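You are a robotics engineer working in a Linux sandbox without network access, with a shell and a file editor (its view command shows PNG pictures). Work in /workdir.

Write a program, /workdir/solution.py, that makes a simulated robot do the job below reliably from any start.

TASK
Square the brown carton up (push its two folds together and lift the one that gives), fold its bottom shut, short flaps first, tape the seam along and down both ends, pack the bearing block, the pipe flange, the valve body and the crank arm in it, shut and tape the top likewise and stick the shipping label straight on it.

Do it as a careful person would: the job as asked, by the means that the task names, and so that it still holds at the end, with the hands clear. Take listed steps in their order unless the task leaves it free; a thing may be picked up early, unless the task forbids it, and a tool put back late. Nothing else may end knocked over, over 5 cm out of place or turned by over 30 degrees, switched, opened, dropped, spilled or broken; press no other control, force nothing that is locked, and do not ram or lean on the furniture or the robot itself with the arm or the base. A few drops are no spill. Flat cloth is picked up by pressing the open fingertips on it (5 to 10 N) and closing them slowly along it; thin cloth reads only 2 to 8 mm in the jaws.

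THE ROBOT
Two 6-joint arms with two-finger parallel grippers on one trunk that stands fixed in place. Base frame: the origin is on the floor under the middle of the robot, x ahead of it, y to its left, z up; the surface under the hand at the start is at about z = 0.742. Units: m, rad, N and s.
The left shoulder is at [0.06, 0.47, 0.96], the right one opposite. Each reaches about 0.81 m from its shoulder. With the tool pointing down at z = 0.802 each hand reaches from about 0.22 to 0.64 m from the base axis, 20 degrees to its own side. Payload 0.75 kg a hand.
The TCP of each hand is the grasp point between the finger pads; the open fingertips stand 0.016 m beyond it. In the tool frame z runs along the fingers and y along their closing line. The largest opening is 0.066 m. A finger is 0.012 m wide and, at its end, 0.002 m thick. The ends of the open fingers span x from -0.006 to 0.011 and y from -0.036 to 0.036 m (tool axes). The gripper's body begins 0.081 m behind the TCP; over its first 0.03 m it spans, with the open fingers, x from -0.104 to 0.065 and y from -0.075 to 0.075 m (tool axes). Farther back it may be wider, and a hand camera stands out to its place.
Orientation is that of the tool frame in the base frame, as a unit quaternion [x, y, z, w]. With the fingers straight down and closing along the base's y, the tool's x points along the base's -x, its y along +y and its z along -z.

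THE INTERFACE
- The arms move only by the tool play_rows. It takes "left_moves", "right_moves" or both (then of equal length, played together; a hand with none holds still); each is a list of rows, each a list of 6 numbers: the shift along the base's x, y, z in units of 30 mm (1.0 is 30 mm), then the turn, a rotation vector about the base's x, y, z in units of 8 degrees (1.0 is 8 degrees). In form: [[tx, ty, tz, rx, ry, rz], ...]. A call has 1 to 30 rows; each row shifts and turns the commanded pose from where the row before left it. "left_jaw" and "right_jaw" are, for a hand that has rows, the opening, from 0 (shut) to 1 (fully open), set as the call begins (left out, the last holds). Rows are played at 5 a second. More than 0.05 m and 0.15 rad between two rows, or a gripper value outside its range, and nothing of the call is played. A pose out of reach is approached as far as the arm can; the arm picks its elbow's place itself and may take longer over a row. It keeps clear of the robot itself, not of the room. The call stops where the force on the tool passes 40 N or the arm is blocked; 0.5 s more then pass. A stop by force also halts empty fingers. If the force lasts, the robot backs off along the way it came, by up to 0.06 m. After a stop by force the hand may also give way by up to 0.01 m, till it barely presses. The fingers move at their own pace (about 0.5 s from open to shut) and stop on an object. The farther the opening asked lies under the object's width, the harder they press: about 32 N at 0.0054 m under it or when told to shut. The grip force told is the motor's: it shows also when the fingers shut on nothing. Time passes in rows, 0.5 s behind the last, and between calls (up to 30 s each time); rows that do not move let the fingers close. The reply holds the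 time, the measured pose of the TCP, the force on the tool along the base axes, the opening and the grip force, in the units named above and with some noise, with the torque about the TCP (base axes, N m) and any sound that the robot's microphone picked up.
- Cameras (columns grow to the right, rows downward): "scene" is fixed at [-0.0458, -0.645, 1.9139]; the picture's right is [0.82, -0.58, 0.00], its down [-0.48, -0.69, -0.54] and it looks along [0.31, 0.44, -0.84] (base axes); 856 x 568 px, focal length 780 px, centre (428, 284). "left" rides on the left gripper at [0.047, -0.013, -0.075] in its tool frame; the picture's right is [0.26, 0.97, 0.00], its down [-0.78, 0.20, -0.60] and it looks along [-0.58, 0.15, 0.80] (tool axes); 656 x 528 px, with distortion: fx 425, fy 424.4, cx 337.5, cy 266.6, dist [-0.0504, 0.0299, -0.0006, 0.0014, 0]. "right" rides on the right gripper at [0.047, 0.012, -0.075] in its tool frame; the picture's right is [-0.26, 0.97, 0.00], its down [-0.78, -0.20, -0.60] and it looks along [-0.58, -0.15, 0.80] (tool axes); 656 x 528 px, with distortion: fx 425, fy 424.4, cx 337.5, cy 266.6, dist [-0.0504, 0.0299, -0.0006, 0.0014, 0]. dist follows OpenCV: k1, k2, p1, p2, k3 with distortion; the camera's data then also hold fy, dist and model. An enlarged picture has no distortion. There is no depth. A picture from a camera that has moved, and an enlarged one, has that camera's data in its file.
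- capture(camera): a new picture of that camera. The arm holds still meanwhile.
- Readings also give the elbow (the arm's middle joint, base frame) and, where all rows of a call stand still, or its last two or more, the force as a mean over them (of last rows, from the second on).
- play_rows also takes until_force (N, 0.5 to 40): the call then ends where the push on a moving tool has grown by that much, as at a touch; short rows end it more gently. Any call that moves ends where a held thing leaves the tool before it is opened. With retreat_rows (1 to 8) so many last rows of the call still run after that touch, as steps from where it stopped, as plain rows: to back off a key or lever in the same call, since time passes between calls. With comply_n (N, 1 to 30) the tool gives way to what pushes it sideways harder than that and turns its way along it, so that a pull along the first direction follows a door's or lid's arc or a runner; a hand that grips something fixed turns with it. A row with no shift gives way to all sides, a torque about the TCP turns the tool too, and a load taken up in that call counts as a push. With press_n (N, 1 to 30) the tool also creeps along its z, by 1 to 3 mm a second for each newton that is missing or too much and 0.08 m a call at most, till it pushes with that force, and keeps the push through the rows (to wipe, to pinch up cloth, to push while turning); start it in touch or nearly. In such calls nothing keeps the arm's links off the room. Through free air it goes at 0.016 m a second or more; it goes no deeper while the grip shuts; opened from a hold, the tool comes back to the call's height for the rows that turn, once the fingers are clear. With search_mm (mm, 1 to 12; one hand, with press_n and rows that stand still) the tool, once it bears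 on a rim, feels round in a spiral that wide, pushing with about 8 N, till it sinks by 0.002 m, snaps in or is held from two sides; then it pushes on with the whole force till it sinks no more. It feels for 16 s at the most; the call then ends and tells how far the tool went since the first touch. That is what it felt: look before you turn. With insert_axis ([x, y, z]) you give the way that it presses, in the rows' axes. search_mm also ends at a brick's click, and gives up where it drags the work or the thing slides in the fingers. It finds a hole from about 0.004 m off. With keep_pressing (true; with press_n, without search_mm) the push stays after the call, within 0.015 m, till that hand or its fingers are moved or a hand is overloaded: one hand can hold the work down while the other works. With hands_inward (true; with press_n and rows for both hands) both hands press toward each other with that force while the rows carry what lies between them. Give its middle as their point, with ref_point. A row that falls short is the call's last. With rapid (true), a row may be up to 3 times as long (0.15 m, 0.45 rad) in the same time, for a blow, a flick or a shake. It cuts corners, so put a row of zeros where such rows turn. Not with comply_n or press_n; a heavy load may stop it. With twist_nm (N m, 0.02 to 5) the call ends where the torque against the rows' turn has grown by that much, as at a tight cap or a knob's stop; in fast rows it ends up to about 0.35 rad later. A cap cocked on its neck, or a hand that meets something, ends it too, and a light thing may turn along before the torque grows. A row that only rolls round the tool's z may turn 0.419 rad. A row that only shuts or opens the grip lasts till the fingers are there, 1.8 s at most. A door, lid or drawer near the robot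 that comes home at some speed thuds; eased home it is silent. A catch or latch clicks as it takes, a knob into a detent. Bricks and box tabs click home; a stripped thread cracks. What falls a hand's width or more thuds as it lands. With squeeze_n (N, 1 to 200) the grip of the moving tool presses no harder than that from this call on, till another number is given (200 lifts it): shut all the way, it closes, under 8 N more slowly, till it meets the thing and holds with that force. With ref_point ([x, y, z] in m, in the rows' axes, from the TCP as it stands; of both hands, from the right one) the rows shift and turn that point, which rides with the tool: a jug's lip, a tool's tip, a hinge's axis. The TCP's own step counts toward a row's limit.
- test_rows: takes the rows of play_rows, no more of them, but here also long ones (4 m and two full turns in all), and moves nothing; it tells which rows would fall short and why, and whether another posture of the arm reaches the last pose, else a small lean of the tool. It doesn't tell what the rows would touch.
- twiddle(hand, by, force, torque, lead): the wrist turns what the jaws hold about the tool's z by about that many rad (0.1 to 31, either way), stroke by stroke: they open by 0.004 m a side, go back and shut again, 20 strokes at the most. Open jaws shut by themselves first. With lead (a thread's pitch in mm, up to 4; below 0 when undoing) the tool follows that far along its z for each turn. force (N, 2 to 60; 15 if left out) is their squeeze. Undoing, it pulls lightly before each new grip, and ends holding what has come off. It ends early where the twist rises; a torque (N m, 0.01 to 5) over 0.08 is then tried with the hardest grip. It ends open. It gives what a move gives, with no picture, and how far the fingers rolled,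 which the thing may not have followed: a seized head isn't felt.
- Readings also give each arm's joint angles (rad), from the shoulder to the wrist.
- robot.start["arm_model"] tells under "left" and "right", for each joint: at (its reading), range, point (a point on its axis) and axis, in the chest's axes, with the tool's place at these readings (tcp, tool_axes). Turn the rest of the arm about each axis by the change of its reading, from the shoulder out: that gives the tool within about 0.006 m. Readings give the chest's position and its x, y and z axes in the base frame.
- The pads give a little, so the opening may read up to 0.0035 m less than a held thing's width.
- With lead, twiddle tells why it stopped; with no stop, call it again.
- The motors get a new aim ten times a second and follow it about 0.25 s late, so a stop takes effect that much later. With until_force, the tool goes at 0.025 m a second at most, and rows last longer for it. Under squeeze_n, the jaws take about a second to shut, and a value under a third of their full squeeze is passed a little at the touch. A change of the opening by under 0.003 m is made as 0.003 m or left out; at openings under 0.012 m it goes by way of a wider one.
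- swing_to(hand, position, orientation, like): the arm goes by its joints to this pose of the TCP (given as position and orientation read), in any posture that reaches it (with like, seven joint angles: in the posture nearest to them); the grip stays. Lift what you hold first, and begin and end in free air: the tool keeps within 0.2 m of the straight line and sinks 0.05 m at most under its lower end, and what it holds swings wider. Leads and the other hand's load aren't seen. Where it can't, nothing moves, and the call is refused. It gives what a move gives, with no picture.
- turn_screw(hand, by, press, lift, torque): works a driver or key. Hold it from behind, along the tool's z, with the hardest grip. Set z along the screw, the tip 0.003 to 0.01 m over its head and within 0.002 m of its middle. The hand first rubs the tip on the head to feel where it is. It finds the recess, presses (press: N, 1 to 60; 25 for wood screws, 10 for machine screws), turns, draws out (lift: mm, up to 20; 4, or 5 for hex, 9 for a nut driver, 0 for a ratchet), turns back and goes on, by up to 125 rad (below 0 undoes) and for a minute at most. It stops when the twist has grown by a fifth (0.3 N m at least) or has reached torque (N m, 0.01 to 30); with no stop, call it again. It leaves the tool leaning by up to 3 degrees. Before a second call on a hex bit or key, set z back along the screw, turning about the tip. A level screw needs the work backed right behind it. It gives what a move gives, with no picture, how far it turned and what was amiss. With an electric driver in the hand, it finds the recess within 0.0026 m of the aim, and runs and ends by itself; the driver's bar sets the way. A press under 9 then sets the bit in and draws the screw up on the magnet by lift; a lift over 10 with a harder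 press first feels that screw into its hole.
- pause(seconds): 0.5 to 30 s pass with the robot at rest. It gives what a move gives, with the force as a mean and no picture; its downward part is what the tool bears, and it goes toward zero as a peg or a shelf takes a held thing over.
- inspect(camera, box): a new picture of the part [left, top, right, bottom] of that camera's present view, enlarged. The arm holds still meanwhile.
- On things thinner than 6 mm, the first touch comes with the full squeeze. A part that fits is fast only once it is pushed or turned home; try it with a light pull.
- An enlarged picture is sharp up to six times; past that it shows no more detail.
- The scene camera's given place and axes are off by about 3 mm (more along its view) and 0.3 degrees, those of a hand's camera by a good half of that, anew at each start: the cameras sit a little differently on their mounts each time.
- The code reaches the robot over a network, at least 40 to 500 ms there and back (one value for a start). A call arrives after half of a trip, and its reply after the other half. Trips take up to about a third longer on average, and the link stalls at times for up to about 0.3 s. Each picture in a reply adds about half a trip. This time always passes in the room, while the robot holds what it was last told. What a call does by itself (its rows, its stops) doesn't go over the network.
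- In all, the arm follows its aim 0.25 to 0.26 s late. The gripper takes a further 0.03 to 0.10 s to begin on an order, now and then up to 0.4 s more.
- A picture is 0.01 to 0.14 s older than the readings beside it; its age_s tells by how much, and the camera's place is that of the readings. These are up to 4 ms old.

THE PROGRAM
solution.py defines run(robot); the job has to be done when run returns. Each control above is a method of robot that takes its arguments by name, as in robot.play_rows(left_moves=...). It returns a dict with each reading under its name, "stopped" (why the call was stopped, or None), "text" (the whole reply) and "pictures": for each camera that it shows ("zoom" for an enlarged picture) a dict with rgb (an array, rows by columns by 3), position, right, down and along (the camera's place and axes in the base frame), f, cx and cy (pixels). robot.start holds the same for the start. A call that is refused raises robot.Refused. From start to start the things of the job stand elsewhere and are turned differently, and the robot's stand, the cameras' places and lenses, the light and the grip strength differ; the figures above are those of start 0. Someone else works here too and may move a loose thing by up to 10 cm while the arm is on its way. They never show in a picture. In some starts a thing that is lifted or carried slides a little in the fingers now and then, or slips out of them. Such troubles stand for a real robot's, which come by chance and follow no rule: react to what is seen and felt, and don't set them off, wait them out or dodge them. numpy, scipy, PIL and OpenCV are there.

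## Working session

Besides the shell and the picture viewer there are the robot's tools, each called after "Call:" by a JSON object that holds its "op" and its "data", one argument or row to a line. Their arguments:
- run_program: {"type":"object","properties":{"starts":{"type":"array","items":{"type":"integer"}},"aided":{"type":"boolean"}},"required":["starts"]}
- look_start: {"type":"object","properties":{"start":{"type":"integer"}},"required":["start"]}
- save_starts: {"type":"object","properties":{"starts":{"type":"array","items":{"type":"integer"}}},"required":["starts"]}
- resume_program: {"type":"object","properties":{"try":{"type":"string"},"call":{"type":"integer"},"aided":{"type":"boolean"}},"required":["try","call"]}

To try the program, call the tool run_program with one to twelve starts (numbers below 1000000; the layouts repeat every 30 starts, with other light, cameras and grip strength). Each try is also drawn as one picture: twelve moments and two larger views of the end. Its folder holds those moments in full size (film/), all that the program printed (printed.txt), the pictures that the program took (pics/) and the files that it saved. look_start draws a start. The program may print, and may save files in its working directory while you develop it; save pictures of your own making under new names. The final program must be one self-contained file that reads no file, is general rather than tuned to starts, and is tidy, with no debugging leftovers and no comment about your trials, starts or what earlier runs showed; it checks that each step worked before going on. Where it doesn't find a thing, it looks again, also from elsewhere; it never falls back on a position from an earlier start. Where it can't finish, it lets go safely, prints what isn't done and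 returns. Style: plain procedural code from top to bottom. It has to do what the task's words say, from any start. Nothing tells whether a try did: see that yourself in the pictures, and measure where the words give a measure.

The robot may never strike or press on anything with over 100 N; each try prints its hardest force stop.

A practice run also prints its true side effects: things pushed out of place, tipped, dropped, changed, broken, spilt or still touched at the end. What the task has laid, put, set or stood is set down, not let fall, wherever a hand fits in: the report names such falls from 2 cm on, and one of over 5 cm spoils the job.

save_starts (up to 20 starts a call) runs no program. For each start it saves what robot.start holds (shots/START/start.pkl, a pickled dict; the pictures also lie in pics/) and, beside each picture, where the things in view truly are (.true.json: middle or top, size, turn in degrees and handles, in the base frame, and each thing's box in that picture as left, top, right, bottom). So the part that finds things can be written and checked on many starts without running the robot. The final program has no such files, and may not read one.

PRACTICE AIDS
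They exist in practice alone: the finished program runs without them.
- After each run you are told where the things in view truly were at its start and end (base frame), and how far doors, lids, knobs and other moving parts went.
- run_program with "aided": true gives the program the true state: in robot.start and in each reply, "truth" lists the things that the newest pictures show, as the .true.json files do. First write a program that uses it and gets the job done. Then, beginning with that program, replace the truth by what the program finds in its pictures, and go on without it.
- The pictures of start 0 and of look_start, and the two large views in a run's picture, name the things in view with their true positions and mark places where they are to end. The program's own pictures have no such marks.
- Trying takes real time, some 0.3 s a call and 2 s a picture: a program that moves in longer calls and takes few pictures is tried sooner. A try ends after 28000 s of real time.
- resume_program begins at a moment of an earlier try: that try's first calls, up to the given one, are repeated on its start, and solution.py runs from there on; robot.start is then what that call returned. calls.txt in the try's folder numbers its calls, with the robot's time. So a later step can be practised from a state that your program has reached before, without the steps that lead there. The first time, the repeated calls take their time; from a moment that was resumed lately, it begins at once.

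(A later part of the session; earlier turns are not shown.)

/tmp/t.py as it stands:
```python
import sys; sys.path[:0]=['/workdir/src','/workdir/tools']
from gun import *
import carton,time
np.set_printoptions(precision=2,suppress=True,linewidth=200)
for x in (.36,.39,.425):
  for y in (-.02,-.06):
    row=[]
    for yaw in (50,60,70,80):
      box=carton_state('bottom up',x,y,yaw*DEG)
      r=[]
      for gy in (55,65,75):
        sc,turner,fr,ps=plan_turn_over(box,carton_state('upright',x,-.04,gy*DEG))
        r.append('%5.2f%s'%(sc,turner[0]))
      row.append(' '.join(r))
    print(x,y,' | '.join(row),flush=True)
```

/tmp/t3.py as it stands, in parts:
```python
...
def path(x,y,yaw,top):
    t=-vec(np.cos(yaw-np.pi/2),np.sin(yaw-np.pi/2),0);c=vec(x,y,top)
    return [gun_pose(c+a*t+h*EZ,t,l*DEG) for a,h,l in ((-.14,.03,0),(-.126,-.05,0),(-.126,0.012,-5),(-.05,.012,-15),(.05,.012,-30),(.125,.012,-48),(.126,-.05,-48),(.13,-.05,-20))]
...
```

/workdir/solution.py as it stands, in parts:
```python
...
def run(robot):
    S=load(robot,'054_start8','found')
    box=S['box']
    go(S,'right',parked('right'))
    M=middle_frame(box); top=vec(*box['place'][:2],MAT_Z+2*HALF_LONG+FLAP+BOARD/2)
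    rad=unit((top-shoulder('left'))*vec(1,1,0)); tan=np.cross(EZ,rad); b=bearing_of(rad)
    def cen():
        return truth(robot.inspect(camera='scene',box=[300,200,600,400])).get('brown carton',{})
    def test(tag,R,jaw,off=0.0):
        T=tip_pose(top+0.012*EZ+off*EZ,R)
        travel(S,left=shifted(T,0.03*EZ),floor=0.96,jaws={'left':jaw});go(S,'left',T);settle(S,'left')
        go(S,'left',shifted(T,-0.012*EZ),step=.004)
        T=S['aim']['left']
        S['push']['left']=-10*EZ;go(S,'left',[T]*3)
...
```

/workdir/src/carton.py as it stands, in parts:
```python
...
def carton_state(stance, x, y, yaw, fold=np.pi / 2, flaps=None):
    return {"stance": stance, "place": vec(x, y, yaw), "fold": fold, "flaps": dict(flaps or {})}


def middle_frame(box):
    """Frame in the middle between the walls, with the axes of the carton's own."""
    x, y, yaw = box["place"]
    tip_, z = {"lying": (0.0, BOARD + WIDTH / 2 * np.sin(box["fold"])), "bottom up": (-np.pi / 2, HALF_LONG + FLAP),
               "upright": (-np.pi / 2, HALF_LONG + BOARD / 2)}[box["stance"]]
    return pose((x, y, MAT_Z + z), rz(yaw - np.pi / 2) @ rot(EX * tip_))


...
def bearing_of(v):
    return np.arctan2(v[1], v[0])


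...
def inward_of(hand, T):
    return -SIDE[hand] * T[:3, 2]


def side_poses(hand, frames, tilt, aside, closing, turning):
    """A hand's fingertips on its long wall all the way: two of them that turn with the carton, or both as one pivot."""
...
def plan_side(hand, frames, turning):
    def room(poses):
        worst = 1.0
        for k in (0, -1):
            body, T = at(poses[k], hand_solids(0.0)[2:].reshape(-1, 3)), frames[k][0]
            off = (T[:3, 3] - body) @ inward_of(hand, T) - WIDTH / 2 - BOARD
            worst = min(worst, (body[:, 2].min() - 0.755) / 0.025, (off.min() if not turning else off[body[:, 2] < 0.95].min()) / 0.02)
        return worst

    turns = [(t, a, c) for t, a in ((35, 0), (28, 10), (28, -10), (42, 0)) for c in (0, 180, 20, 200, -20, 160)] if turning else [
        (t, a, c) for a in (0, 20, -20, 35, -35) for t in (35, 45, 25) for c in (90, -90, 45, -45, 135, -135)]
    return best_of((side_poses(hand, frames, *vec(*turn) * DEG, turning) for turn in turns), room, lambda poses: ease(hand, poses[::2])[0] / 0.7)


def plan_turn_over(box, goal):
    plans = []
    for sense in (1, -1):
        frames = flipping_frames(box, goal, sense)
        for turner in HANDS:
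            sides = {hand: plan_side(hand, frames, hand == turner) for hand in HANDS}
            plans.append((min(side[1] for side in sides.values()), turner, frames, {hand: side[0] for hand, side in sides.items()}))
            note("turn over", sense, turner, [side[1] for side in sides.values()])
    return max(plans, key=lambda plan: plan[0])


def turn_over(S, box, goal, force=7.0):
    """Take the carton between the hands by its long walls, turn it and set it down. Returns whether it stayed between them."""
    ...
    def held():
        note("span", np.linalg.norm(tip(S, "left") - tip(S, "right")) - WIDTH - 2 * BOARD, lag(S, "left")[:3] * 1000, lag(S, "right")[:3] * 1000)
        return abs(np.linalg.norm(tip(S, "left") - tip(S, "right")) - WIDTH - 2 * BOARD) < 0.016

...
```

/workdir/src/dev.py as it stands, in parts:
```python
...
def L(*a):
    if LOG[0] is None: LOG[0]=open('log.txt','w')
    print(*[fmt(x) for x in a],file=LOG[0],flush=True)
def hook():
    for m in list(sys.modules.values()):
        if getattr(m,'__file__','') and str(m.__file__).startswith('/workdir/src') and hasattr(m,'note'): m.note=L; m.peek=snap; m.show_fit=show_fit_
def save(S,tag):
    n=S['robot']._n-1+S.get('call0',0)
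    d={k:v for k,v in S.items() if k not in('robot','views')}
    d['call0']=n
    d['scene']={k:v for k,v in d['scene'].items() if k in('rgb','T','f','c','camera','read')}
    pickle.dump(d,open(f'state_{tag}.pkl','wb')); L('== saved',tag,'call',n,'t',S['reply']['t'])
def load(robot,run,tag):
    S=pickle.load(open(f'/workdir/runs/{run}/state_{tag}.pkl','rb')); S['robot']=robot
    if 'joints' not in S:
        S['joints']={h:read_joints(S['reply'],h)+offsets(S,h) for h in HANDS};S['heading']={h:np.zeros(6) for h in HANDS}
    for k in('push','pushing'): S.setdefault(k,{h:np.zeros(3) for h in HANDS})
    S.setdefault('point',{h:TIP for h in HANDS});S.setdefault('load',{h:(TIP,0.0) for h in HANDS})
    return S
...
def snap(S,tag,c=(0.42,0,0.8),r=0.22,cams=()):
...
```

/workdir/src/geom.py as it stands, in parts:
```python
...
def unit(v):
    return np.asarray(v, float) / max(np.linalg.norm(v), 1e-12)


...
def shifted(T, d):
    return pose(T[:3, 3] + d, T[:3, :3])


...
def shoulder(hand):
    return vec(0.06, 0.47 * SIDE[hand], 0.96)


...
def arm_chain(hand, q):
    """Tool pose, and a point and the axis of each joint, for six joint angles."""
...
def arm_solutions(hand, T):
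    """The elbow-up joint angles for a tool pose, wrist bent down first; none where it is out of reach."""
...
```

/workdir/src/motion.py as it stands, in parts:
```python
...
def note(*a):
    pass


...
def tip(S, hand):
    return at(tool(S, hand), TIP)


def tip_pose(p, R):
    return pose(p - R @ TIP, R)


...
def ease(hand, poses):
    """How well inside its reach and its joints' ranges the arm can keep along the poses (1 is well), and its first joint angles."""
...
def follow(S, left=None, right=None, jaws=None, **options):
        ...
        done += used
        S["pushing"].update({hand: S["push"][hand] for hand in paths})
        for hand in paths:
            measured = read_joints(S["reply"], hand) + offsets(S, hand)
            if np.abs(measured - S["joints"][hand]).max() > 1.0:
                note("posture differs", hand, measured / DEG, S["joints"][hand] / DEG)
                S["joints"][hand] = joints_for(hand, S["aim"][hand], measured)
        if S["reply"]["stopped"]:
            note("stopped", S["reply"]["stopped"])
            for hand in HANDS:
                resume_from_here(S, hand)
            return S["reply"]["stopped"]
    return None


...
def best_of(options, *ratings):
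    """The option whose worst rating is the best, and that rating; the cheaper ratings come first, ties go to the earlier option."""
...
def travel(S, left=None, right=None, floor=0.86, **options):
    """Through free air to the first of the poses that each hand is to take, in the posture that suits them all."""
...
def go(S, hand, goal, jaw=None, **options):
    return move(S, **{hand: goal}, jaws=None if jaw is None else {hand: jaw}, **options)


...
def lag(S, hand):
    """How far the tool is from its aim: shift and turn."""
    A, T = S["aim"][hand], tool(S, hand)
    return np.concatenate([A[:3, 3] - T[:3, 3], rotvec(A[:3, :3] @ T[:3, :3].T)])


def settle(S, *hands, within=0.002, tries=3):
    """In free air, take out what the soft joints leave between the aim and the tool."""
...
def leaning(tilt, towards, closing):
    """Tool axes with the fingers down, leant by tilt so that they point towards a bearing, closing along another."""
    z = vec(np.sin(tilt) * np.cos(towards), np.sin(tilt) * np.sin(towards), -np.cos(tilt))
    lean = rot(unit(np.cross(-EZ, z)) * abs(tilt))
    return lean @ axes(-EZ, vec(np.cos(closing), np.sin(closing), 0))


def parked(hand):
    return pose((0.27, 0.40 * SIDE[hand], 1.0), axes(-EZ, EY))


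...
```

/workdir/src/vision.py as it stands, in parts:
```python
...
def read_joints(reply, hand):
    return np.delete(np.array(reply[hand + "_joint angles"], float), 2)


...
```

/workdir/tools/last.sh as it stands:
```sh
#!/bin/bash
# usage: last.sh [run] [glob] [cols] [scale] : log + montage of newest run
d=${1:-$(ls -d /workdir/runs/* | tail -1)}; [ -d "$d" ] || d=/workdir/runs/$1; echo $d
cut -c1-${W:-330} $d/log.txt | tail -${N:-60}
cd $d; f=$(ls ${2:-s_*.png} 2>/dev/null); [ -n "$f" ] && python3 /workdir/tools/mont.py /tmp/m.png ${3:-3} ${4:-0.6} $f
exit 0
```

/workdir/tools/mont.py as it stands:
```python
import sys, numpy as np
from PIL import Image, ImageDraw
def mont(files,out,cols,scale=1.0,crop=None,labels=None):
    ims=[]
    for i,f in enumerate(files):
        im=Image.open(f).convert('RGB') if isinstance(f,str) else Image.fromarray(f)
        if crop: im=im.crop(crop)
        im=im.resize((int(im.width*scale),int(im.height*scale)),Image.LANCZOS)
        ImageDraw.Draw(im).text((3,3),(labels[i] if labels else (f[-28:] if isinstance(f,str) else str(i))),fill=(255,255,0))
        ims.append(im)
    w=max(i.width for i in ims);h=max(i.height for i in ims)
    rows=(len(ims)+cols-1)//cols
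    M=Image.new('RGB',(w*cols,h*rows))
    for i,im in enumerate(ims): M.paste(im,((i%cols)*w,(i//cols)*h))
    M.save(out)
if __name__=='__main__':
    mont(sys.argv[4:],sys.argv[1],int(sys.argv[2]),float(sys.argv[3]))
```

Call:
{"op": "resume_program", "data": {
  "try": "054_start8",
  "call": 303,
  "aided": true
}}

```text
start 8: the program crashed; ended at 459 s after 2 calls; force stops 0; side effects: none; picture: runs/057_start8/film.png
truly, at the start (base frame, m): brown carton middle [0.447, 0.015, 0.744], turned -75.0 degrees; bearing block middle [0.4, 0.297, 0.754], turned 110.0 degrees; brown carton inside top [0.404, 0.003, 0.82], turned -75.0 degrees; pipe flange middle [0.323, -0.298, 0.757], turned 79.0 degrees; valve body middle [0.474, 0.313, 0.757], turned -98.0 degrees; crank arm middle [0.445, -0.506, 0.752], turned -4.0 degrees; shipping label middle [0.586, 0.265, 0.815], turned -107.0 degrees; brown carton back bottom flap middle [0.4, -0.153, 0.753], turned to 0.0 degrees (shut 90.0, open 0.0); brown carton front bottom flap middle [0.361, -0.008, 0.744], turned to 0.0 degrees (shut 90.0, open 0.0); brown carton left wall middle [0.438, 0.049, 0.75], turned to 2.0 degrees (shut 90.0, open 0.0); brown carton left bottom flap middle [0.356, 0.027, 0.75], turned to 0.0 degrees (shut 90.0, open 0.0); brown carton back wall middle [0.485, -0.13, 0.753], turned to 178.0 degrees (shut 90.0, open 0.0); brown carton left top flap middle [0.52, 0.07, 0.75], turned to 0.0 degrees (shut 90.0, open 0.0); label feeder middle [0.611, 0.258, 0.777], turned -107.0 degrees; brown carton front top flap middle [0.533, 0.037, 0.744], turned to 0.0 degrees (shut 90.0, open 0.0); brown carton back top flap middle [0.571, -0.107, 0.753], turned to 0.0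 degrees (shut 90.0, open 0.0)
truly, at the end (base frame, m): brown carton middle [0.432, 0.055, 0.868], turned 154.0 degrees; brown carton inside top [0.397, -0.014, 0.913], turned 154.0 degrees; pipe flange middle [0.323, -0.298, 0.757], turned 79.0 degrees; valve body middle [0.474, 0.313, 0.757], turned -98.0 degrees; crank arm middle [0.445, -0.506, 0.752], turned -4.0 degrees; shipping label middle [0.586, 0.265, 0.815], turned -107.0 degrees; brown carton right bottom flap middle [0.335, 0.019, 0.915], turned to 90.0 degrees (shut 90.0, open 0.0); brown carton front bottom flap middle [0.415, 0.021, 0.919], turned to 90.3 degrees (shut 90.0, open 0.0); brown carton right wall middle [0.3, 0.034, 0.868], turned to 92.4 degrees (shut 90.0, open 0.0); brown carton back bottom flap middle [0.386, -0.051, 0.919], turned to 90.2 degrees (shut 90.0, open 0.0); brown carton left bottom flap middle [0.466, -0.049, 0.915], turned to 90.0 degrees (shut 90.0, open 0.0); brown carton back wall middle [0.369, -0.085, 0.868], turned to 87.6 degrees (shut 90.0, open 0.0); brown carton right top flap middle [0.3, 0.034, 0.783], turned to 0.2 degrees (shut 90.0, open 0.0); red tape gun middle [0.522, -0.388, 0.769], turned -11.0 degrees; brown carton front top flap middle [0.429, 0.051, 0.78], turned to 6.8 degrees (shut 90.0, open 0.0); brown carton left wall middle [0.5, -0.065, 0.868], turned to 92.4 degrees (shut 90.0, open 0.0)
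truly, parts that move: brown carton back bottom flap turns from 90 (shut) to 0 (open) degrees: 0 at the start, 0 to 90.2 on the way, 90.2 at the end; brown carton front bottom flap turns from 90 (shut) to 0 (open) degrees: 0 at the start, 0 to 90.3 on the way, 90.3 at the end; brown carton left wall turns from 90 (shut) to 0 (open) degrees: 2 at the start, 2 to 92.4 on the way, 92.4 at the end; brown carton left bottom flap turns from 90 (shut) to 0 (open) degrees: 0 at the start, 0 to 90 on the way, 90 at the end; brown carton back wall turns from 90 (shut) to 0 (open) degrees: 178 at the start, 87.6 to 178 on the way, 87.6 at the end; brown carton left top flap turns from 90 (shut) to 0 (open) degrees: 0 at the start, 0 to 0 on the way, 0 at the end; brown carton front top flap turns from 90 (shut) to 0 (open) degrees: 0 at the start, 0 to 6.8 on the way, 6.8 at the end; brown carton back top flap turns from 90 (shut) to 0 (open) degrees: 0 at the start, 0 to 0.9 on the way, 0.9 at the end
Traceback (most recent call last):
  File "solution.py", line 27, in run
    test('shut vertical',leaning(0,b,b+np.pi/2),0)
    ~~~~^^^^^^^^^^^^^^^^^^^^^^^^^^^^^^^^^^^^^^^^^^
  File "solution.py", line 16, in test
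    travel(S,left=shifted(T,0.03*EZ),floor=0.96,jaws={'left':jaw});go(S,'left',T);settle(S,'left')
    ~~~~~~^^^^^^^^^^^^^^^^^^^^^^^^^^^^^^^^^^^^^^^^^^^^^^^^^^^^^^^^
  File "/workdir/src/motion.py", line 228, in travel
    raise Trouble("the %s hand can't reach its work" % hand)
motion.Trouble: the left hand can't reach its work
```

```bash
cd /workdir; tools/last.sh
```

```text
/workdir/runs/057_start8
[0.432, 0.055, 0.868]
```

```bash
cd /workdir; sed -i 's/    rad=unit((top/    top=top+0.025*M[:3,2]-0.04*M[:3,0]\n    rad=unit((top/' solution.py; grep -n "top=" solution.py
```

```text
10:    M=middle_frame(box); top=vec(*box['place'][:2],MAT_Z+2*HALF_LONG+FLAP+BOARD/2)
11:    top=top+0.025*M[:3,2]-0.04*M[:3,0]
```

Call:
{"op": "resume_program", "data": {
  "try": "054_start8",
  "call": 303,
  "aided": true
}}

```text
start 8: the program ran to its end; ended at 589 s after 130 calls; force stops 0; side effects: ct box is still touched; picture: runs/058_start8/film.png
truly, at the start (base frame, m): brown carton middle [0.447, 0.015, 0.744], turned -75.0 degrees; bearing block middle [0.4, 0.297, 0.754], turned 110.0 degrees; brown carton inside top [0.404, 0.003, 0.82], turned -75.0 degrees; pipe flange middle [0.323, -0.298, 0.757], turned 79.0 degrees; valve body middle [0.474, 0.313, 0.757], turned -98.0 degrees; crank arm middle [0.445, -0.506, 0.752], turned -4.0 degrees; shipping label middle [0.586, 0.265, 0.815], turned -107.0 degrees; brown carton back bottom flap middle [0.4, -0.153, 0.753], turned to 0.0 degrees (shut 90.0, open 0.0); brown carton front bottom flap middle [0.361, -0.008, 0.744], turned to 0.0 degrees (shut 90.0, open 0.0); brown carton left wall middle [0.438, 0.049, 0.75], turned to 2.0 degrees (shut 90.0, open 0.0); brown carton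 left bottom flap middle [0.356, 0.027, 0.75], turned to 0.0 degrees (shut 90.0, open 0.0); brown carton back wall middle [0.485, -0.13, 0.753], turned to 178.0 degrees (shut 90.0, open 0.0); brown carton left top flap middle [0.52, 0.07, 0.75], turned to 0.0 degrees (shut 90.0, open 0.0); label feeder middle [0.611, 0.258, 0.777], turned -107.0 degrees; brown carton front top flap middle [0.533, 0.037, 0.744], turned to 0.0 degrees (shut 90.0, open 0.0); brown carton back top flap middle [0.571, -0.107, 0.753], turned to 0.0 degrees (shut 90.0, open 0.0)
truly, at the end (base frame, m): brown carton middle [0.399, 0.028, 0.868], turned 154.0 degrees; bearing block middle [0.4, 0.297, 0.754], turned 110.0 degrees; brown carton inside top [0.365, -0.04, 0.913], turned 154.0 degrees; pipe flange middle [0.323, -0.298, 0.757], turned 79.0 degrees; valve body middle [0.474, 0.313, 0.757], turned -98.0 degrees; crank arm middle [0.445, -0.506, 0.752], turned -4.0 degrees; shipping label middle [0.586, 0.265, 0.815], turned -107.0 degrees; brown carton front bottom flap middle [0.382, -0.006, 0.919], turned to 90.2 degrees (shut 90.0, open 0.0); brown carton front top flap middle [0.397, 0.025, 0.78], turned to 5.7 degrees (shut 90.0, open 0.0); brown carton right bottom flap middle [0.303, -0.008, 0.915], turned to 89.9 degrees (shut 90.0, open 0.0); brown carton left bottom flap middle [0.434, -0.076, 0.915], turned to 89.9 degrees (shut 90.0, open 0.0); brown carton right wall middle [0.268, 0.007, 0.868], turned to 92.4 degrees (shut 90.0, open 0.0); brown carton back bottom flap middle [0.354, -0.078, 0.919], turned to 90.0 degrees (shut 90.0, open 0.0); brown carton left wall middle [0.469, -0.091, 0.868], turned to 92.4 degrees (shut 90.0, open 0.0); brown carton right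 top flap middle [0.268, 0.007, 0.783], turned to 0.2 degrees (shut 90.0, open 0.0); brown carton back wall middle [0.337, -0.112, 0.868], turned to 87.6 degrees (shut 90.0, open 0.0)
truly, parts that move: brown carton back bottom flap turns from 90 (shut) to 0 (open) degrees: 0 at the start, 0 to 90.2 on the way, 90 at the end; brown carton front bottom flap turns from 90 (shut) to 0 (open) degrees: 0 at the start, 0 to 90.3 on the way, 90.2 at the end; brown carton left wall turns from 90 (shut) to 0 (open) degrees: 2 at the start, 2 to 92.4 on the way, 92.4 at the end; brown carton left bottom flap turns from 90 (shut) to 0 (open) degrees: 0 at the start, 0 to 90 on the way, 89.9 at the end; brown carton back wall turns from 90 (shut) to 0 (open) degrees: 178 at the start, 87.6 to 178 on the way, 87.6 at the end; brown carton left top flap turns from 90 (shut) to 0 (open) degrees: 0 at the start, 0 to 0 on the way, 0 at the end; brown carton front top flap turns from 90 (shut) to 0 (open) degrees: 0 at the start, 0 to 17.1 on the way, 5.7 at the end; brown carton back top flap turns from 90 (shut) to 0 (open) degrees: 0 at the start, -2.6 to 10.3 on the way, 0.3 at the end
```

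```bash
cd /workdir; tools/last.sh
```

```text
/workdir/runs/058_start8
[0.432, 0.055, 0.868]
shut vertical [3.9, 7.3, 11.3, 14.6, [[0.443, 0.063, 0.867], 153.0], 4.8, -4.5, -11.3, -13.7, -10.2, -18.1, [[0.423, 0.047, 0.869], 153.0], -7.1, 3.6] z 0.0006
shut tilt about y [2.6, 6.2, 12.2, 16.2, [[0.435, 0.065, 0.866], 154.0], 5.3, -4.0, -8.9, -11.4, -12.9, -16.4, [[0.418, 0.048, 0.874], 153.0], -5.4, -1.6] z -0.0006
shut tilt about x [4.1, 8.4, 15.6, 14.8, [[0.437, 0.072, 0.865], 155.0], 5.1, -3.0, -10.0, -12.9, -15.3, -16.8, [[0.42, 0.054, 0.874], 155.0], -6.4, -1.9] z 0.0007
open tilt about y [2.7, 6.7, 13.8, 17.0, [[0.436, 0.072, 0.866], 155.0], 6.2, -3.0, -8.7, -13.7, -13.5, -18.3, [[0.419, 0.057, 0.87], 156.0], -7.4, 0.6] z 0.0001
open vertical [4.5, 9.1, 13.8, 14.2, [[0.436, 0.073, 0.867], 155.0], 4.9, -2.5, -7.9, -12.6, -2.9, -8.9, [[0.409, 0.051, 0.869], 155.0], 1.2, 10.2] z 0.0006
[0.416, 0.06, 0.868] 154.0
side push [1.4, 1.3, 2.1, 2.8, 2.8, 2.4, 2.1, 2.9, 2.3, 2.5, 2.1, 2.9] [0.399, 0.028, 0.868] 90
```

```bash
cd /workdir; cat > solution.py <<'E'
import sys
sys.path[:0]=['/workdir/src','/workdir/tools']
from gun import *
from dev import *
hook()
def run(robot):
    S=load(robot,'054_start8','found')
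    box=S['box']
    go(S,'right',parked('right'))
    M=middle_frame(box); top=vec(*box['place'][:2],MAT_Z+2*HALF_LONG+FLAP+BOARD/2)
    top=top+0.045*M[:3,2]-0.04*M[:3,0]
    rad=unit((top-shoulder('left'))*vec(1,1,0)); tan=np.cross(EZ,rad); b=bearing_of(rad)
    def test(tag,R,jaw,off=0.0,top=top,amp=(.006,.012,.018,0,-.009,-.018,0)):
        T=tip_pose(top+0.012*EZ+off*EZ,R)
        if ease('left',[T])[0]<0: L(tag,'no ease');return
        travel(S,left=shifted(T,0.03*EZ),floor=0.96,jaws={'left':jaw});go(S,'left',T);settle(S,'left')
        go(S,'left',shifted(T,-0.012*EZ),step=.004)
        T=S['aim']['left']
        S['push']['left']=-7*EZ;go(S,'left',[T]*3)
        out=[]
        for d in amp:
            go(S,'left',shifted(T,d*tan),step=.005);out.append(round(lag(S,'left')[:3]@tan*1000,1))
        L(tag,'x up',R[2,0],out,'z',lag(S,'left')[2])
        S['push']['left']=np.zeros(3);go(S,'left',[T]*2);go(S,'left',shifted(T,0.04*EZ))
    for t in (0,15,25,35,50):
        test('+x edge %d'%t,leaning(t*DEG,b,b+np.pi/2),0,t*.00007)
    for t in (8,15,25,35,50):
        test('-x edge %d'%t,leaning(t*DEG,b,b-np.pi/2+.5)if 0 else leaning(t*DEG,b+1.0,b+1.0-np.pi/2),0,t*.00007)
    for t in (20,35,50):
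        test('back %d'%t,leaning(t*DEG,b,b),0,t*.00003)
E
```

```text
(no output)
```

Call:
{"op": "resume_program", "data": {
  "try": "054_start8",
  "call": 303,
  "aided": true
}}

```text
start 8: the program ran to its end; ended at 670 s after 186 calls; force stops 0; side effects: none; picture: runs/059_start8/film.png
truly, at the start (base frame, m): brown carton middle [0.447, 0.015, 0.744], turned -75.0 degrees; bearing block middle [0.4, 0.297, 0.754], turned 110.0 degrees; brown carton inside top [0.404, 0.003, 0.82], turned -75.0 degrees; pipe flange middle [0.323, -0.298, 0.757], turned 79.0 degrees; valve body middle [0.474, 0.313, 0.757], turned -98.0 degrees; crank arm middle [0.445, -0.506, 0.752], turned -4.0 degrees; shipping label middle [0.586, 0.265, 0.815], turned -107.0 degrees; brown carton back bottom flap middle [0.4, -0.153, 0.753], turned to 0.0 degrees (shut 90.0, open 0.0); brown carton front bottom flap middle [0.361, -0.008, 0.744], turned to 0.0 degrees (shut 90.0, open 0.0); brown carton left wall middle [0.438, 0.049, 0.75], turned to 2.0 degrees (shut 90.0, open 0.0); brown carton left bottom flap middle [0.356, 0.027, 0.75], turned to 0.0 degrees (shut 90.0, open 0.0); brown carton back wall middle [0.485, -0.13, 0.753], turned to 178.0 degrees (shut 90.0, open 0.0); brown carton left top flap middle [0.52, 0.07, 0.75], turned to 0.0 degrees (shut 90.0, open 0.0); label feeder middle [0.611, 0.258, 0.777], turned -107.0 degrees; brown carton front top flap middle [0.533, 0.037, 0.744], turned to 0.0 degrees (shut 90.0, open 0.0); brown carton back top flap middle [0.571, -0.107, 0.753], turned to 0.0 degrees (shut 90.0, open 0.0)
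truly, at the end (base frame, m): brown carton middle [0.415, 0.059, 0.868], turned 153.0 degrees; bearing block middle [0.4, 0.297, 0.754], turned 110.0 degrees; brown carton inside top [0.379, -0.009, 0.913], turned 153.0 degrees; pipe flange middle [0.323, -0.298, 0.757], turned 79.0 degrees; valve body middle [0.474, 0.313, 0.757], turned -98.0 degrees; crank arm middle [0.445, -0.506, 0.752], turned -4.0 degrees; shipping label middle [0.586, 0.265, 0.815], turned -107.0 degrees; brown carton front bottom flap middle [0.397, 0.025, 0.919], turned to 90.3 degrees (shut 90.0, open 0.0); brown carton right bottom flap middle [0.317, 0.025, 0.915], turned to 90.0 degrees (shut 90.0, open 0.0); brown carton back bottom flap middle [0.367, -0.046, 0.92], turned to 89.2 degrees (shut 90.0, open 0.0); brown carton left bottom flap middle [0.447, -0.046, 0.915], turned to 90.0 degrees (shut 90.0, open 0.0); brown carton right wall middle [0.283, 0.041, 0.868], turned to 92.4 degrees (shut 90.0, open 0.0); brown carton back wall middle [0.35, -0.08, 0.868], turned to 87.6 degrees (shut 90.0, open 0.0); brown carton left wall middle [0.481, -0.062, 0.868], turned to 92.4 degrees (shut 90.0, open 0.0); brown carton front top flap middle [0.412, 0.055, 0.78], turned to 7.0 degrees (shut 90.0, open 0.0); brown carton right top flap middle [0.283, 0.041, 0.783], turned to 0.2 degrees (shut 90.0, open 0.0)
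truly, parts that move: brown carton back bottom flap turns from 90 (shut) to 0 (open) degrees: 0 at the start, 0 to 90.2 on the way, 89.2 at the end; brown carton front bottom flap turns from 90 (shut) to 0 (open) degrees: 0 at the start, 0 to 90.3 on the way, 90.3 at the end; brown carton left wall turns from 90 (shut) to 0 (open) degrees: 2 at the start, 2 to 92.4 on the way, 92.4 at the end; brown carton left bottom flap turns from 90 (shut) to 0 (open) degrees: 0 at the start, 0 to 90 on the way, 90 at the end; brown carton back wall turns from 90 (shut) to 0 (open) degrees: 178 at the start, 87.6 to 178 on the way, 87.6 at the end; brown carton left top flap turns from 90 (shut) to 0 (open) degrees: 0 at the start, 0 to 0 on the way, 0 at the end; brown carton front top flap turns from 90 (shut) to 0 (open) degrees: 0 at the start, 0 to 12.4 on the way, 7 at the end; brown carton back top flap turns from 90 (shut) to 0 (open) degrees: 0 at the start, -0.8 to 4.8 on the way, 0.5 at the end
```

```bash
cd /workdir; tools/last.sh
```

```text
/workdir/runs/059_start8
+x edge 0 x up 0.0 [6.2, 8.8, 8.9, -5.8, -10.2, -5.9, 10.5] z 0.0006
+x edge 15 x up -0.2588 [2.2, 5.9, 11.4, -4.3, -11.0, -16.8, -0.5] z 0.0003
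+x edge 25 x up -0.4226 [3.6, 7.1, 10.2, -6.0, -12.9, -14.2, 2.3] z 0.0002
+x edge 35 x up -0.5736 [4.2, 8.6, 11.8, -4.3, -12.2, -12.5, 2.7] z -0.0003
+x edge 50 x up -0.766 [0.9, 2.3, 1.6, -1.3, -1.5, -2.8, 1.6] z 0.0003
-x edge 8 x up 0.1392 [6.2, 9.5, 11.7, -2.7, -8.6, -14.7, -0.0] z 0.0002
-x edge 15 x up 0.2588 [2.3, 5.9, 9.5, -5.1, -11.4, -16.1, -1.1] z -0.0004
-x edge 25 x up 0.4226 [4.1, 8.1, 11.0, -2.7, -9.3, -15.6, 0.3] z -0.0012
-x edge 35 x up 0.5736 [4.0, 7.7, 10.2, -4.0, -11.3, -15.6, -0.0] z -0.0015
-x edge 50 x up 0.766 [1.8, 2.2, 1.4, -0.4, 0.0, -0.3, 2.3] z -0.0015
back 20 x up 0.0 [5.2, 10.6, 14.2, -3.3, -10.8, -14.3, 0.7] z 0.0006
back 35 x up -0.0 [4.6, 10.1, 13.2, -5.3, -11.2, -12.8, 3.7] z 0.0005
back 50 x up 0.0 [4.1, 8.7, 13.5, -4.3, -11.7, -13.8, 1.8] z 0.001
```

```bash
cd /workdir
python3 - <<'E'
s=open('src/carton.py').read()
a=s.index("    turns = [(t, a, c) for t, a in");b=s.index("def plan_turn_over")
s=s[:a]+'''    def square_on(poses):
        return (0.45 - max(abs(T[:3, 0] @ inward_of(hand, F)) for T, (F, _) in zip(poses, frames))) / 0.03

    turns = [(t, a, c) for t, a in ((20, 0), (20, 4), (20, -4), (24, 0)) for c in (0, 180, 20, 200, -20, 160)] if turning else [
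        (t, a, c) for a in (0, 20, -20, 35, -35) for t in (35, 45, 25) for c in (0, 180, 30, 210, -30, 150, 60, 240, -60, 120, 90, -90)]
    return best_of((side_poses(hand, frames, *vec(*turn) * DEG, turning) for turn in turns), square_on, room, lambda poses: ease(hand, poses[::2])[0] / 0.7)


'''+s[b:]
s=s.replace('''lag(S, "left")[:3] * 1000, lag(S, "right")[:3] * 1000)
        return abs''','''lag(S, "left")[:3] * 1000, lag(S, "right")[:3] * 1000, read_joints(S["reply"], "right") / DEG)
        return abs''')
open('src/carton.py','w').write(s)
E
python3 /tmp/t.py
cat > solution.py <<'E'
import sys
sys.path[:0]=['/workdir/src','/workdir/tools']
from gun import *
from dev import *
hook()
def run(robot):
    S=load(robot,'054_start8','found')
    goal=carton_state('upright',.40,-.04,65*DEG)
    L(turn_over(S,S['box'],goal,6.0))
    S['box']=goal
    save(S,'over')
    snap(S,'end')
E
```

```text
0.36 -0.02  0.71l  0.94l  0.94l |  0.94l  0.94l  0.94l |  0.94l  0.94l  0.94l |  0.94l  0.94l  0.94l
0.36 -0.06  0.61l  0.70l  0.70l |  0.94l  0.94l  0.94l |  0.94l  0.94l  0.94l |  0.94l  0.94l  0.94l
0.39 -0.02 -0.01l  0.69l  0.66l |  0.68l  0.94l  0.94l |  0.69l  0.94l  0.94l |  0.69l  0.94l  0.94l
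0.39 -0.06 -0.37l  0.60l  0.66l |  0.45l  0.94l  0.94l |  0.69l  0.94l  0.94l |  0.69l  0.94l  0.94l
0.425 -0.02 -0.51r -0.05l  0.32l |  0.02r  0.69l  0.94l |  0.52r  0.86l  0.94l |  0.69r  0.86l  0.94l
0.425 -0.06 -0.30r -0.08r  0.04r |  0.19r  0.46l  0.69l |  0.69r  0.80l  0.94l |  0.69r  0.86l  0.94l
```

Call:
{"op": "resume_program", "data": {
  "try": "054_start8",
  "call": 303,
  "aided": true
}}

```text
start 8: the program ran to its end; ended at 474 s after 11 calls; force stops 3, the hardest at 47 N; side effects: none; picture: runs/060_start8/film.png
truly, at the start (base frame, m): brown carton middle [0.447, 0.015, 0.744], turned -75.0 degrees; bearing block middle [0.4, 0.297, 0.754], turned 110.0 degrees; brown carton inside top [0.404, 0.003, 0.82], turned -75.0 degrees; pipe flange middle [0.323, -0.298, 0.757], turned 79.0 degrees; valve body middle [0.474, 0.313, 0.757], turned -98.0 degrees; crank arm middle [0.445, -0.506, 0.752], turned -4.0 degrees; shipping label middle [0.586, 0.265, 0.815], turned -107.0 degrees; brown carton back bottom flap middle [0.4, -0.153, 0.753], turned to 0.0 degrees (shut 90.0, open 0.0); brown carton front bottom flap middle [0.361, -0.008, 0.744], turned to 0.0 degrees (shut 90.0, open 0.0); brown carton left wall middle [0.438, 0.049, 0.75], turned to 2.0 degrees (shut 90.0, open 0.0); brown carton left bottom flap middle [0.356, 0.027, 0.75], turned to 0.0 degrees (shut 90.0, open 0.0); brown carton back wall middle [0.485, -0.13, 0.753], turned to 178.0 degrees (shut 90.0, open 0.0); brown carton left top flap middle [0.52, 0.07, 0.75], turned to 0.0 degrees (shut 90.0, open 0.0); label feeder middle [0.611, 0.258, 0.777], turned -107.0 degrees; brown carton front top flap middle [0.533, 0.037, 0.744],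 turned to 0.0 degrees (shut 90.0, open 0.0); brown carton back top flap middle [0.571, -0.107, 0.753], turned to 0.0 degrees (shut 90.0, open 0.0)
truly, at the end (base frame, m): brown carton middle [0.432, 0.056, 0.868], turned 154.0 degrees; bearing block middle [0.4, 0.297, 0.754], turned 110.0 degrees; brown carton inside top [0.398, -0.012, 0.913], turned 154.0 degrees; pipe flange middle [0.323, -0.298, 0.757], turned 79.0 degrees; valve body middle [0.474, 0.313, 0.757], turned -98.0 degrees; crank arm middle [0.445, -0.506, 0.752], turned -4.0 degrees; shipping label middle [0.586, 0.265, 0.815], turned -107.0 degrees; brown carton back bottom flap middle [0.387, -0.05, 0.919], turned to 90.2 degrees (shut 90.0, open 0.0); brown carton back wall middle [0.37, -0.084, 0.868], turned to 87.6 degrees (shut 90.0, open 0.0); brown carton front bottom flap middle [0.415, 0.022, 0.919], turned to 90.3 degrees (shut 90.0, open 0.0); brown carton left bottom flap middle [0.466, -0.048, 0.915], turned to 90.0 degrees (shut 90.0, open 0.0); brown carton right bottom flap middle [0.336, 0.02, 0.915], turned to 90.0 degrees (shut 90.0, open 0.0); brown carton back top flap middle [0.37, -0.084, 0.78], turned to 0.9 degrees (shut 90.0, open 0.0); brown carton right wall middle [0.301, 0.036, 0.868], turned to 92.4 degrees (shut 90.0, open 0.0); brown carton left wall middle [0.501, -0.064, 0.868], turned to 92.4 degrees (shut 90.0, open 0.0); brown carton front top flap middle [0.43, 0.052, 0.78], turned to 6.7 degrees (shut 90.0, open 0.0)
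truly, parts that move: brown carton back bottom flap turns from 90 (shut) to 0 (open) degrees: 0 at the start, 0 to 90.2 on the way, 90.2 at the end; brown carton front bottom flap turns from 90 (shut) to 0 (open) degrees: 0 at the start, 0 to 90.3 on the way, 90.3 at the end; brown carton left wall turns from 90 (shut) to 0 (open) degrees: 2 at the start, 2 to 92.4 on the way, 92.4 at the end; brown carton left bottom flap turns from 90 (shut) to 0 (open) degrees: 0 at the start, 0 to 90 on the way, 90 at the end; brown carton back wall turns from 90 (shut) to 0 (open) degrees: 178 at the start, 87.6 to 178 on the way, 87.6 at the end; brown carton left top flap turns from 90 (shut) to 0 (open) degrees: 0 at the start, 0 to 0 on the way, 0 at the end; brown carton front top flap turns from 90 (shut) to 0 (open) degrees: 0 at the start, 0 to 6.8 on the way, 6.7 at the end; brown carton back top flap turns from 90 (shut) to 0 (open) degrees: 0 at the start, 0 to 0.9 on the way, 0.9 at the end
```

```bash
cd /workdir; W=200 tools/last.sh "" "s_*.png" 4 0.5
```

```text
/workdir/runs/060_start8
turn over 1 left [0.0346, 1.0]
turn over 1 right [1.0, 0.121]
turn over -1 left [0.9406, 1.0]
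turn over -1 right [1.0, 0.3236]
stopped stopped in row 1 (left hand): the force on the tool passed its limit at 47 N (the readings are from after the stop); the commanded pose is now the measured one
stopped stopped in row 11 (left hand): the force on the tool passed its limit at 40 N (the readings are from after the stop); the commanded pose is now the measured one
stopped stopped in row 4 (left hand): the force on the tool passed its limit at 42 N (the readings are from after the stop); the commanded pose is now the measured one
held carton [0.432, 0.056, 0.868] 154.0 90 fbf=90.3 ftf=6.7 kbf=90.2 kw=87.6 lbf=90 lw=92.4 rbf=90 rw=92.4
span 0.041 [0.0, 0.0, 0.0] [0.0, 0.0, 0.0] [43.0864, 20.5119, 127.4831, 144.0989, 27.6166, -66.1766]
down carton [0.432, 0.056, 0.868] 154.0 90 fbf=90.3 ftf=6.7 kbf=90.2 kw=87.6 lbf=90 lw=92.4 rbf=90 rw=92.4
False
== saved over call 313 t 474.0
end carton [0.432, 0.056, 0.868] 154.0 90 fbf=90.3 ftf=6.7 kbf=90.2 kw=87.6 lbf=90 lw=92.4 rbf=90 rw=92.4
```

View /tmp/m.png

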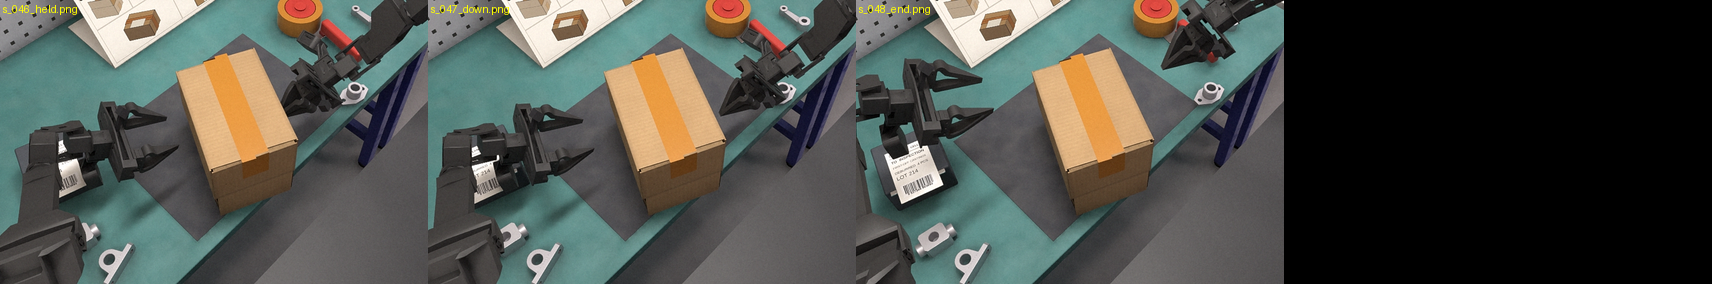

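```bash
cd /workdir; python3 - <<'E'
s=open('src/motion.py').read()
s=s.replace('''note("stopped", S["reply"]["stopped"])''','''note("stopped", S["reply"]["stopped"][:70], [(hand, tip(S, hand), lag(S, hand)[:3] * 1000, read_joints(S["reply"], hand) / DEG, S["reply"][hand + "_contact_force"]) for hand in paths])''')
open('src/motion.py','w').write(s)
E
tail -12 runs/060_start8/calls.txt
cat > /tmp/t2.py <<'E'
import sys,pickle; sys.path[:0]=['/workdir/src','/workdir/tools']
from gun import *
np.set_printoptions(precision=3,suppress=True,linewidth=200)
S=pickle.load(open('runs/054_start8/state_found.pkl','rb'))
sc,turner,fr,ps=plan_turn_over(S['box'],carton_state('upright',.4,-.04,65*DEG))
for h in HANDS:
  for k in (0,8,-1):
    T=ps[h][k];print(h,k,arm_solutions(h,T)[0]/DEG,T[:3,0],T[:3,2],at(T,(-.112,0,-.11)),arm_chain(h,arm_solutions(h,T)[0])[1][3])
print(S['reply']['left_joint angles'])
E
python3 /tmp/t2.py; python3 tools/mont.py /tmp/m.png 2 1 runs/060_start8/s_046_held.png runs/054_start8/s_051_turn15.png
```

```text
303 456.8 s inspect
304 462.4 s play_rows
305 464.0 s play_rows
306 465.2 s play_rows
307 466.2 s play_rows
308 469.1 s play_rows
309 470.4 s play_rows
310 470.5 s inspect
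311 472.4 s play_rows
312 472.5 s inspect
313 474.0 s play_rows
314 474.1 s inspect
left 0 [26.908 53.025 70.52  69.857 76.663 58.929] [-0.181 -0.364  0.914] [-0.407 -0.818 -0.407] [0.512 0.2   0.788] [0.529 0.232 0.927]
left 8 [ 26.467  57.9    72.633  93.082  86.402 -40.63 ] [-0.929  0.37  -0.   ] [-0.37  -0.929 -0.   ] [0.591 0.116 0.874] [0.52  0.241 0.874]
left -1 [  28.541   58.428   69.085   79.231   77.588 -125.841] [ 0.116  0.25  -0.961] [-0.406 -0.871 -0.276] [0.471 0.113 0.967] [0.521 0.219 0.884]
right 0 [ 43.49   20.63  126.873 140.519  26.208 -65.354] [-0.895  0.446  0.   ] [ 0.365  0.733 -0.574] [ 0.427 -0.232  0.915] [ 0.294 -0.248  0.967]
right 8 [ 41.729  14.382 128.13  128.667  23.713 -54.543] [-0.901  0.434 -0.   ] [ 0.356  0.738 -0.574] [ 0.428 -0.243  0.946] [ 0.295 -0.261  0.998]
right -1 [ 39.884  23.193 130.187 139.429  32.316 -69.16 ] [-0.906  0.423  0.   ] [ 0.346  0.742 -0.574] [ 0.428 -0.254  0.893] [ 0.296 -0.273  0.944]
[1.023, 0.023, 0.0, 1.349, -0.042, 1.541, 0.031]
```

View /tmp/m.png

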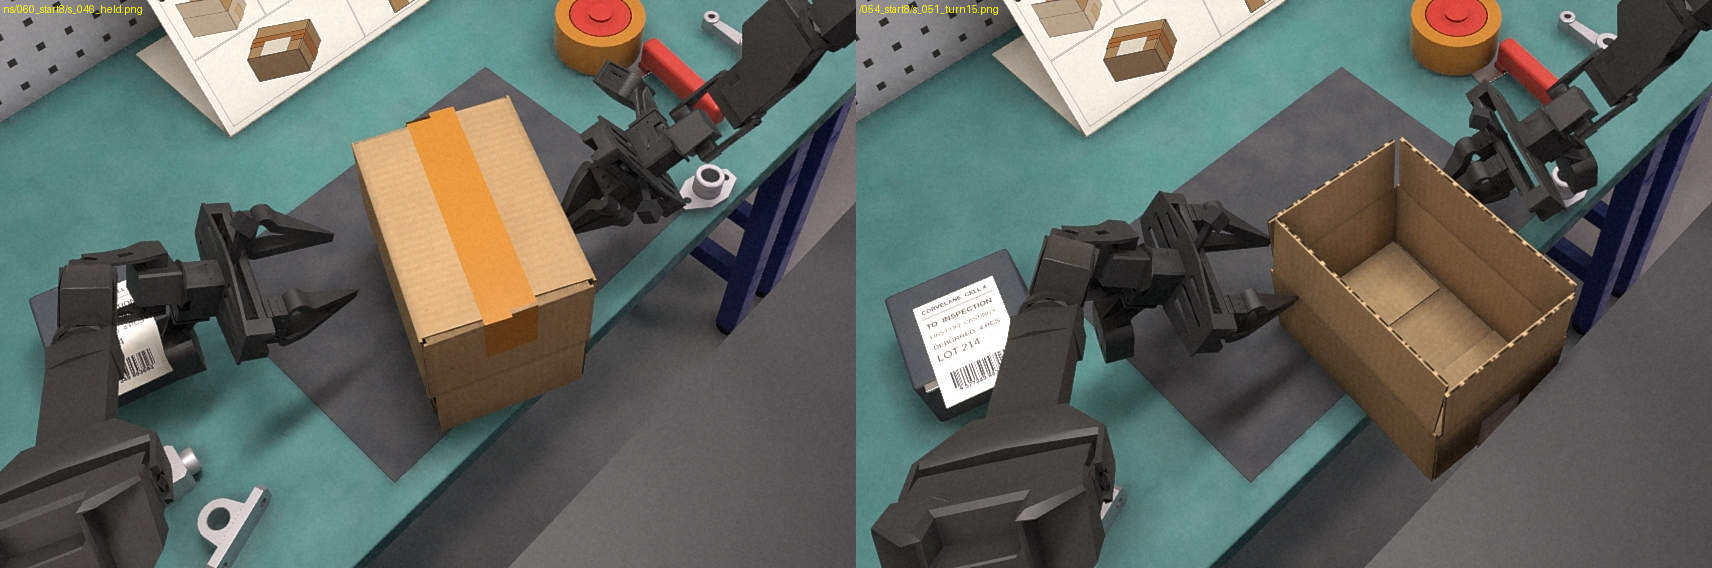

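```bash
cd /workdir; python3 - <<'E'
import json,pickle
t=json.load(open('shots/8/'+[f for f in __import__('os').listdir('shots/8') if f.endswith('scene.true.json')][0])) if 0 else None
import glob
f=glob.glob('shots/8/**/*.true.json',recursive=True);print(f)
for x in json.load(open([g for g in f if 'scene' in g][0])): 
    if 'carton' not in x['name']: print(x)
L=pickle.load(open('tools/layouts.pkl','rb'));print(type(L),list(L[8].items())[:3] if isinstance(L[8],dict) else L[8])
E
```

```text
['shots/8/pics/000_scene.true.json', 'shots/8/pics/000_right.true.json', 'shots/8/pics/000_left.true.json']Traceback (most recent call last):
  File "<stdin>", line 6, in <module>
TypeError: string indices must be integers, not 'str'
```

```bash
cd /workdir; python3 - <<'E'
import json,pickle
t=json.load(open('shots/8/pics/000_scene.true.json'));print(t.keys())
for k,v in t.items():
    if isinstance(v,list):
        for x in v:
            if 'carton' not in x['name']: print(x)
L=pickle.load(open('tools/layouts.pkl','rb'));print(type(L)); 
names=['label feeder','shipping label','bearing block','valve body','pipe flange','crank arm','red tape gun']
for s in range(30):
    d=L[s]
    print(s,' | '.join(('%.2f %5.2f %4d'%(d[n]['centre'][0],d[n]['centre'][1],d[n]['yaw']) if n in d else ' '*15) for n in names))
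E
```

```text
dict_keys(['time_s', 'things'])
{'name': 'bearing block', 'centre': [0.4, 0.297, 0.754], 'size': [0.084, 0.028, 0.041], 'yaw': 110.0, 'tilt': 92, 'foot_top_z': [0.739, 0.768], 'box': [240, 446, 284, 503]}
{'name': 'pipe flange', 'centre': [0.323, -0.298, 0.757], 'size': [0.076, 0.044, 0.032], 'yaw': 79.0, 'tilt': 2, 'foot_top_z': [0.74, 0.774], 'box': [524, 255, 560, 285]}
{'name': 'valve body', 'centre': [0.474, 0.313, 0.757], 'size': [0.072, 0.036, 0.034], 'yaw': -98.0, 'tilt': 0, 'foot_top_z': [0.74, 0.774]}
{'name': 'crank arm', 'centre': [0.445, -0.506, 0.752], 'size': [0.09, 0.029, 0.024], 'yaw': -4.0, 'tilt': 0, 'foot_top_z': [0.74, 0.764], 'box': [539, 164, 577, 196]}
{'name': 'shipping label', 'centre': [0.586, 0.265, 0.815], 'size': [0.076, 0.114, 0.0], 'yaw': -107.0, 'tilt': 0, 'foot_top_z': [0.814, 0.816], 'box': [157, 324, 201, 400]}
{'name': 'label feeder', 'centre': [0.611, 0.258, 0.777], 'size': [0.12, 0.118, 0.075], 'yaw': -107.0, 'tilt': 0, 'foot_top_z': [0.74, 0.815], 'box': [140, 311, 200, 408]}
<class 'dict'>
0 0.57  0.27  -98 | 0.55  0.27  -98 | 0.39  0.24   95 | 0.44  0.35  -10 | 0.35 -0.33  -84 | 0.36 -0.42   10 |                
1 0.50  0.30  -95 | 0.47  0.31  -95 | 0.34  0.48  -94 | 0.35  0.31   95 | 0.32 -0.33   78 | 0.29 -0.50   91 |                
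2 0.48  0.26  -90 | 0.45  0.26  -90 | 0.43  0.37  -28 | 0.29  0.37  -24 | 0.27 -0.28  -61 | 0.31 -0.53  -16 |                
3 0.47  0.30 -100 | 0.45  0.31 -100 | 0.32  0.35  129 | 0.31  0.48  122 | 0.29 -0.27  -89 | 0.33 -0.50   36 |                
4 0.49  0.31  -69 | 0.47  0.30  -69 | 0.29  0.26  142 | 0.29  0.43   72 | 0.25 -0.33  -84 | 0.24 -0.46   70 |                
5 0.43  0.35  -91 | 0.40  0.35  -91 | 0.30  0.33 -116 | 0.42  0.49  -31 | 0.31 -0.28  -96 | 0.32 -0.43   94 |                
6 0.39  0.26  -91 | 0.36  0.26  -91 | 0.34  0.40 -120 | 0.47  0.38   -3 | 0.25 -0.41   89 | 0.31 -0.54  -86 |                
7 0.54  0.28  -88 | 0.51  0.27  -88 | 0.41  0.21   -1 |                 | 0.36 -0.29   63 | 0.37 -0.41  -62 |                
8 0.61  0.26 -107 | 0.59  0.27 -107 | 0.40  0.30  110 | 0.47  0.31  -98 | 0.32 -0.30   79 | 0.45 -0.51   -4 |                
9 0.42  0.37  -61 | 0.40  0.35  -61 | 0.25  0.29   -5 | 0.26  0.48  -19 | 0.27 -0.30  -87 | 0.25 -0.42  101 |                
10 0.51  0.29 -102 | 0.49  0.30 -102 | 0.31  0.30  -55 | 0.47  0.42 -148 | 0.37 -0.34  -72 | 0.38 -0.45 -105 |                
11 0.50  0.34 -100 | 0.47  0.35 -100 | 0.32  0.30 -111 | 0.31  0.40  -81 | 0.29 -0.28  125 | 0.29 -0.43   30 |                
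12 0.49  0.36  -88 | 0.47  0.36  -88 | 0.33  0.29  -40 | 0.32  0.44   88 | 0.32 -0.34  -81 | 0.35 -0.49   42 |                
13 0.52  0.33  -78 | 0.49  0.33  -78 | 0.38  0.28  -28 | 0.38  0.38   23 | 0.34 -0.28 -151 | 0.34 -0.41  -86 |                
14 0.48  0.31  -90 | 0.45  0.31  -90 | 0.41  0.44   77 | 0.28  0.25   22 | 0.32 -0.28  -94 | 0.30 -0.40   85 |                
15 0.43  0.26  -92 | 0.41  0.26  -92 | 0.32  0.26  107 |                 | 0.30 -0.33  169 | 0.33 -0.44   93 |                
16 0.45  0.30  -86 | 0.42  0.30  -86 | 0.30  0.28  -49 | 0.32  0.41  -42 | 0.28 -0.32  -85 | 0.26 -0.44  130 |                
17 0.46  0.32  -79 | 0.43  0.31  -79 | 0.32  0.33  153 | 0.26  0.49 -125 | 0.27 -0.30  -24 | 0.32 -0.50  -24 |                
18 0.46  0.32 -109 | 0.43  0.33 -109 | 0.28  0.41  -33 | 0.25  0.30 -106 | 0.23 -0.27   68 | 0.27 -0.44  -86 |                
19 0.48  0.31  -90 | 0.45  0.31  -90 | 0.30  0.31 -170 | 0.29  0.48   31 | 0.32 -0.28  -94 | 0.30 -0.44   48 |                
20 0.56  0.31 -102 | 0.54  0.31 -102 | 0.35  0.45  -34 | 0.34  0.33 -145 | 0.31 -0.29 -103 | 0.42 -0.50  175 |                
21 0.52  0.27  -78 | 0.50  0.26  -78 | 0.38  0.29 -172 | 0.48  0.42   72 | 0.36 -0.30 -126 | 0.37 -0.41 -101 |                
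22 0.43  0.31  -90 | 0.40  0.31  -90 | 0.25  0.26 -123 | 0.29  0.43  100 | 0.24 -0.30 -159 | 0.23 -0.45   74 |                
23 0.47  0.32 -101 | 0.44  0.33 -101 | 0.33  0.35 -139 |                 | 0.32 -0.35   12 | 0.33 -0.44  -29 |                
24 0.53  0.28  -91 | 0.51  0.28  -91 | 0.39  0.26   82 | 0.38  0.39   70 | 0.34 -0.34 -103 | 0.33 -0.50   26 |                
25 0.61  0.25  -91 | 0.58  0.25  -91 | 0.45  0.24   96 | 0.39  0.44  145 | 0.34 -0.28  -30 | 0.35 -0.43  -71 |                
26                 | 0.51  0.27  -92 | 0.39  0.36   95 | 0.29  0.34   54 | 0.34 -0.33  -77 | 0.33 -0.48   72 | 0.55 -0.40    2
27 0.54  0.34  -81 | 0.51  0.33  -81 | 0.39  0.28  165 | 0.37  0.42 -136 | 0.40 -0.34 -175 | 0.52 -0.50 -121 |                
28 0.57  0.33  -95 | 0.54  0.33  -95 | 0.40  0.47  -52 | 0.39  0.31  -41 | 0.35 -0.27   21 | 0.40 -0.47   84 |                
29 0.48  0.30  -94 | 0.45  0.30  -94 | 0.35  0.31   95 | 0.37  0.42 -100 | 0.31 -0.28   83 | 0.31 -0.41 -141 |                
```

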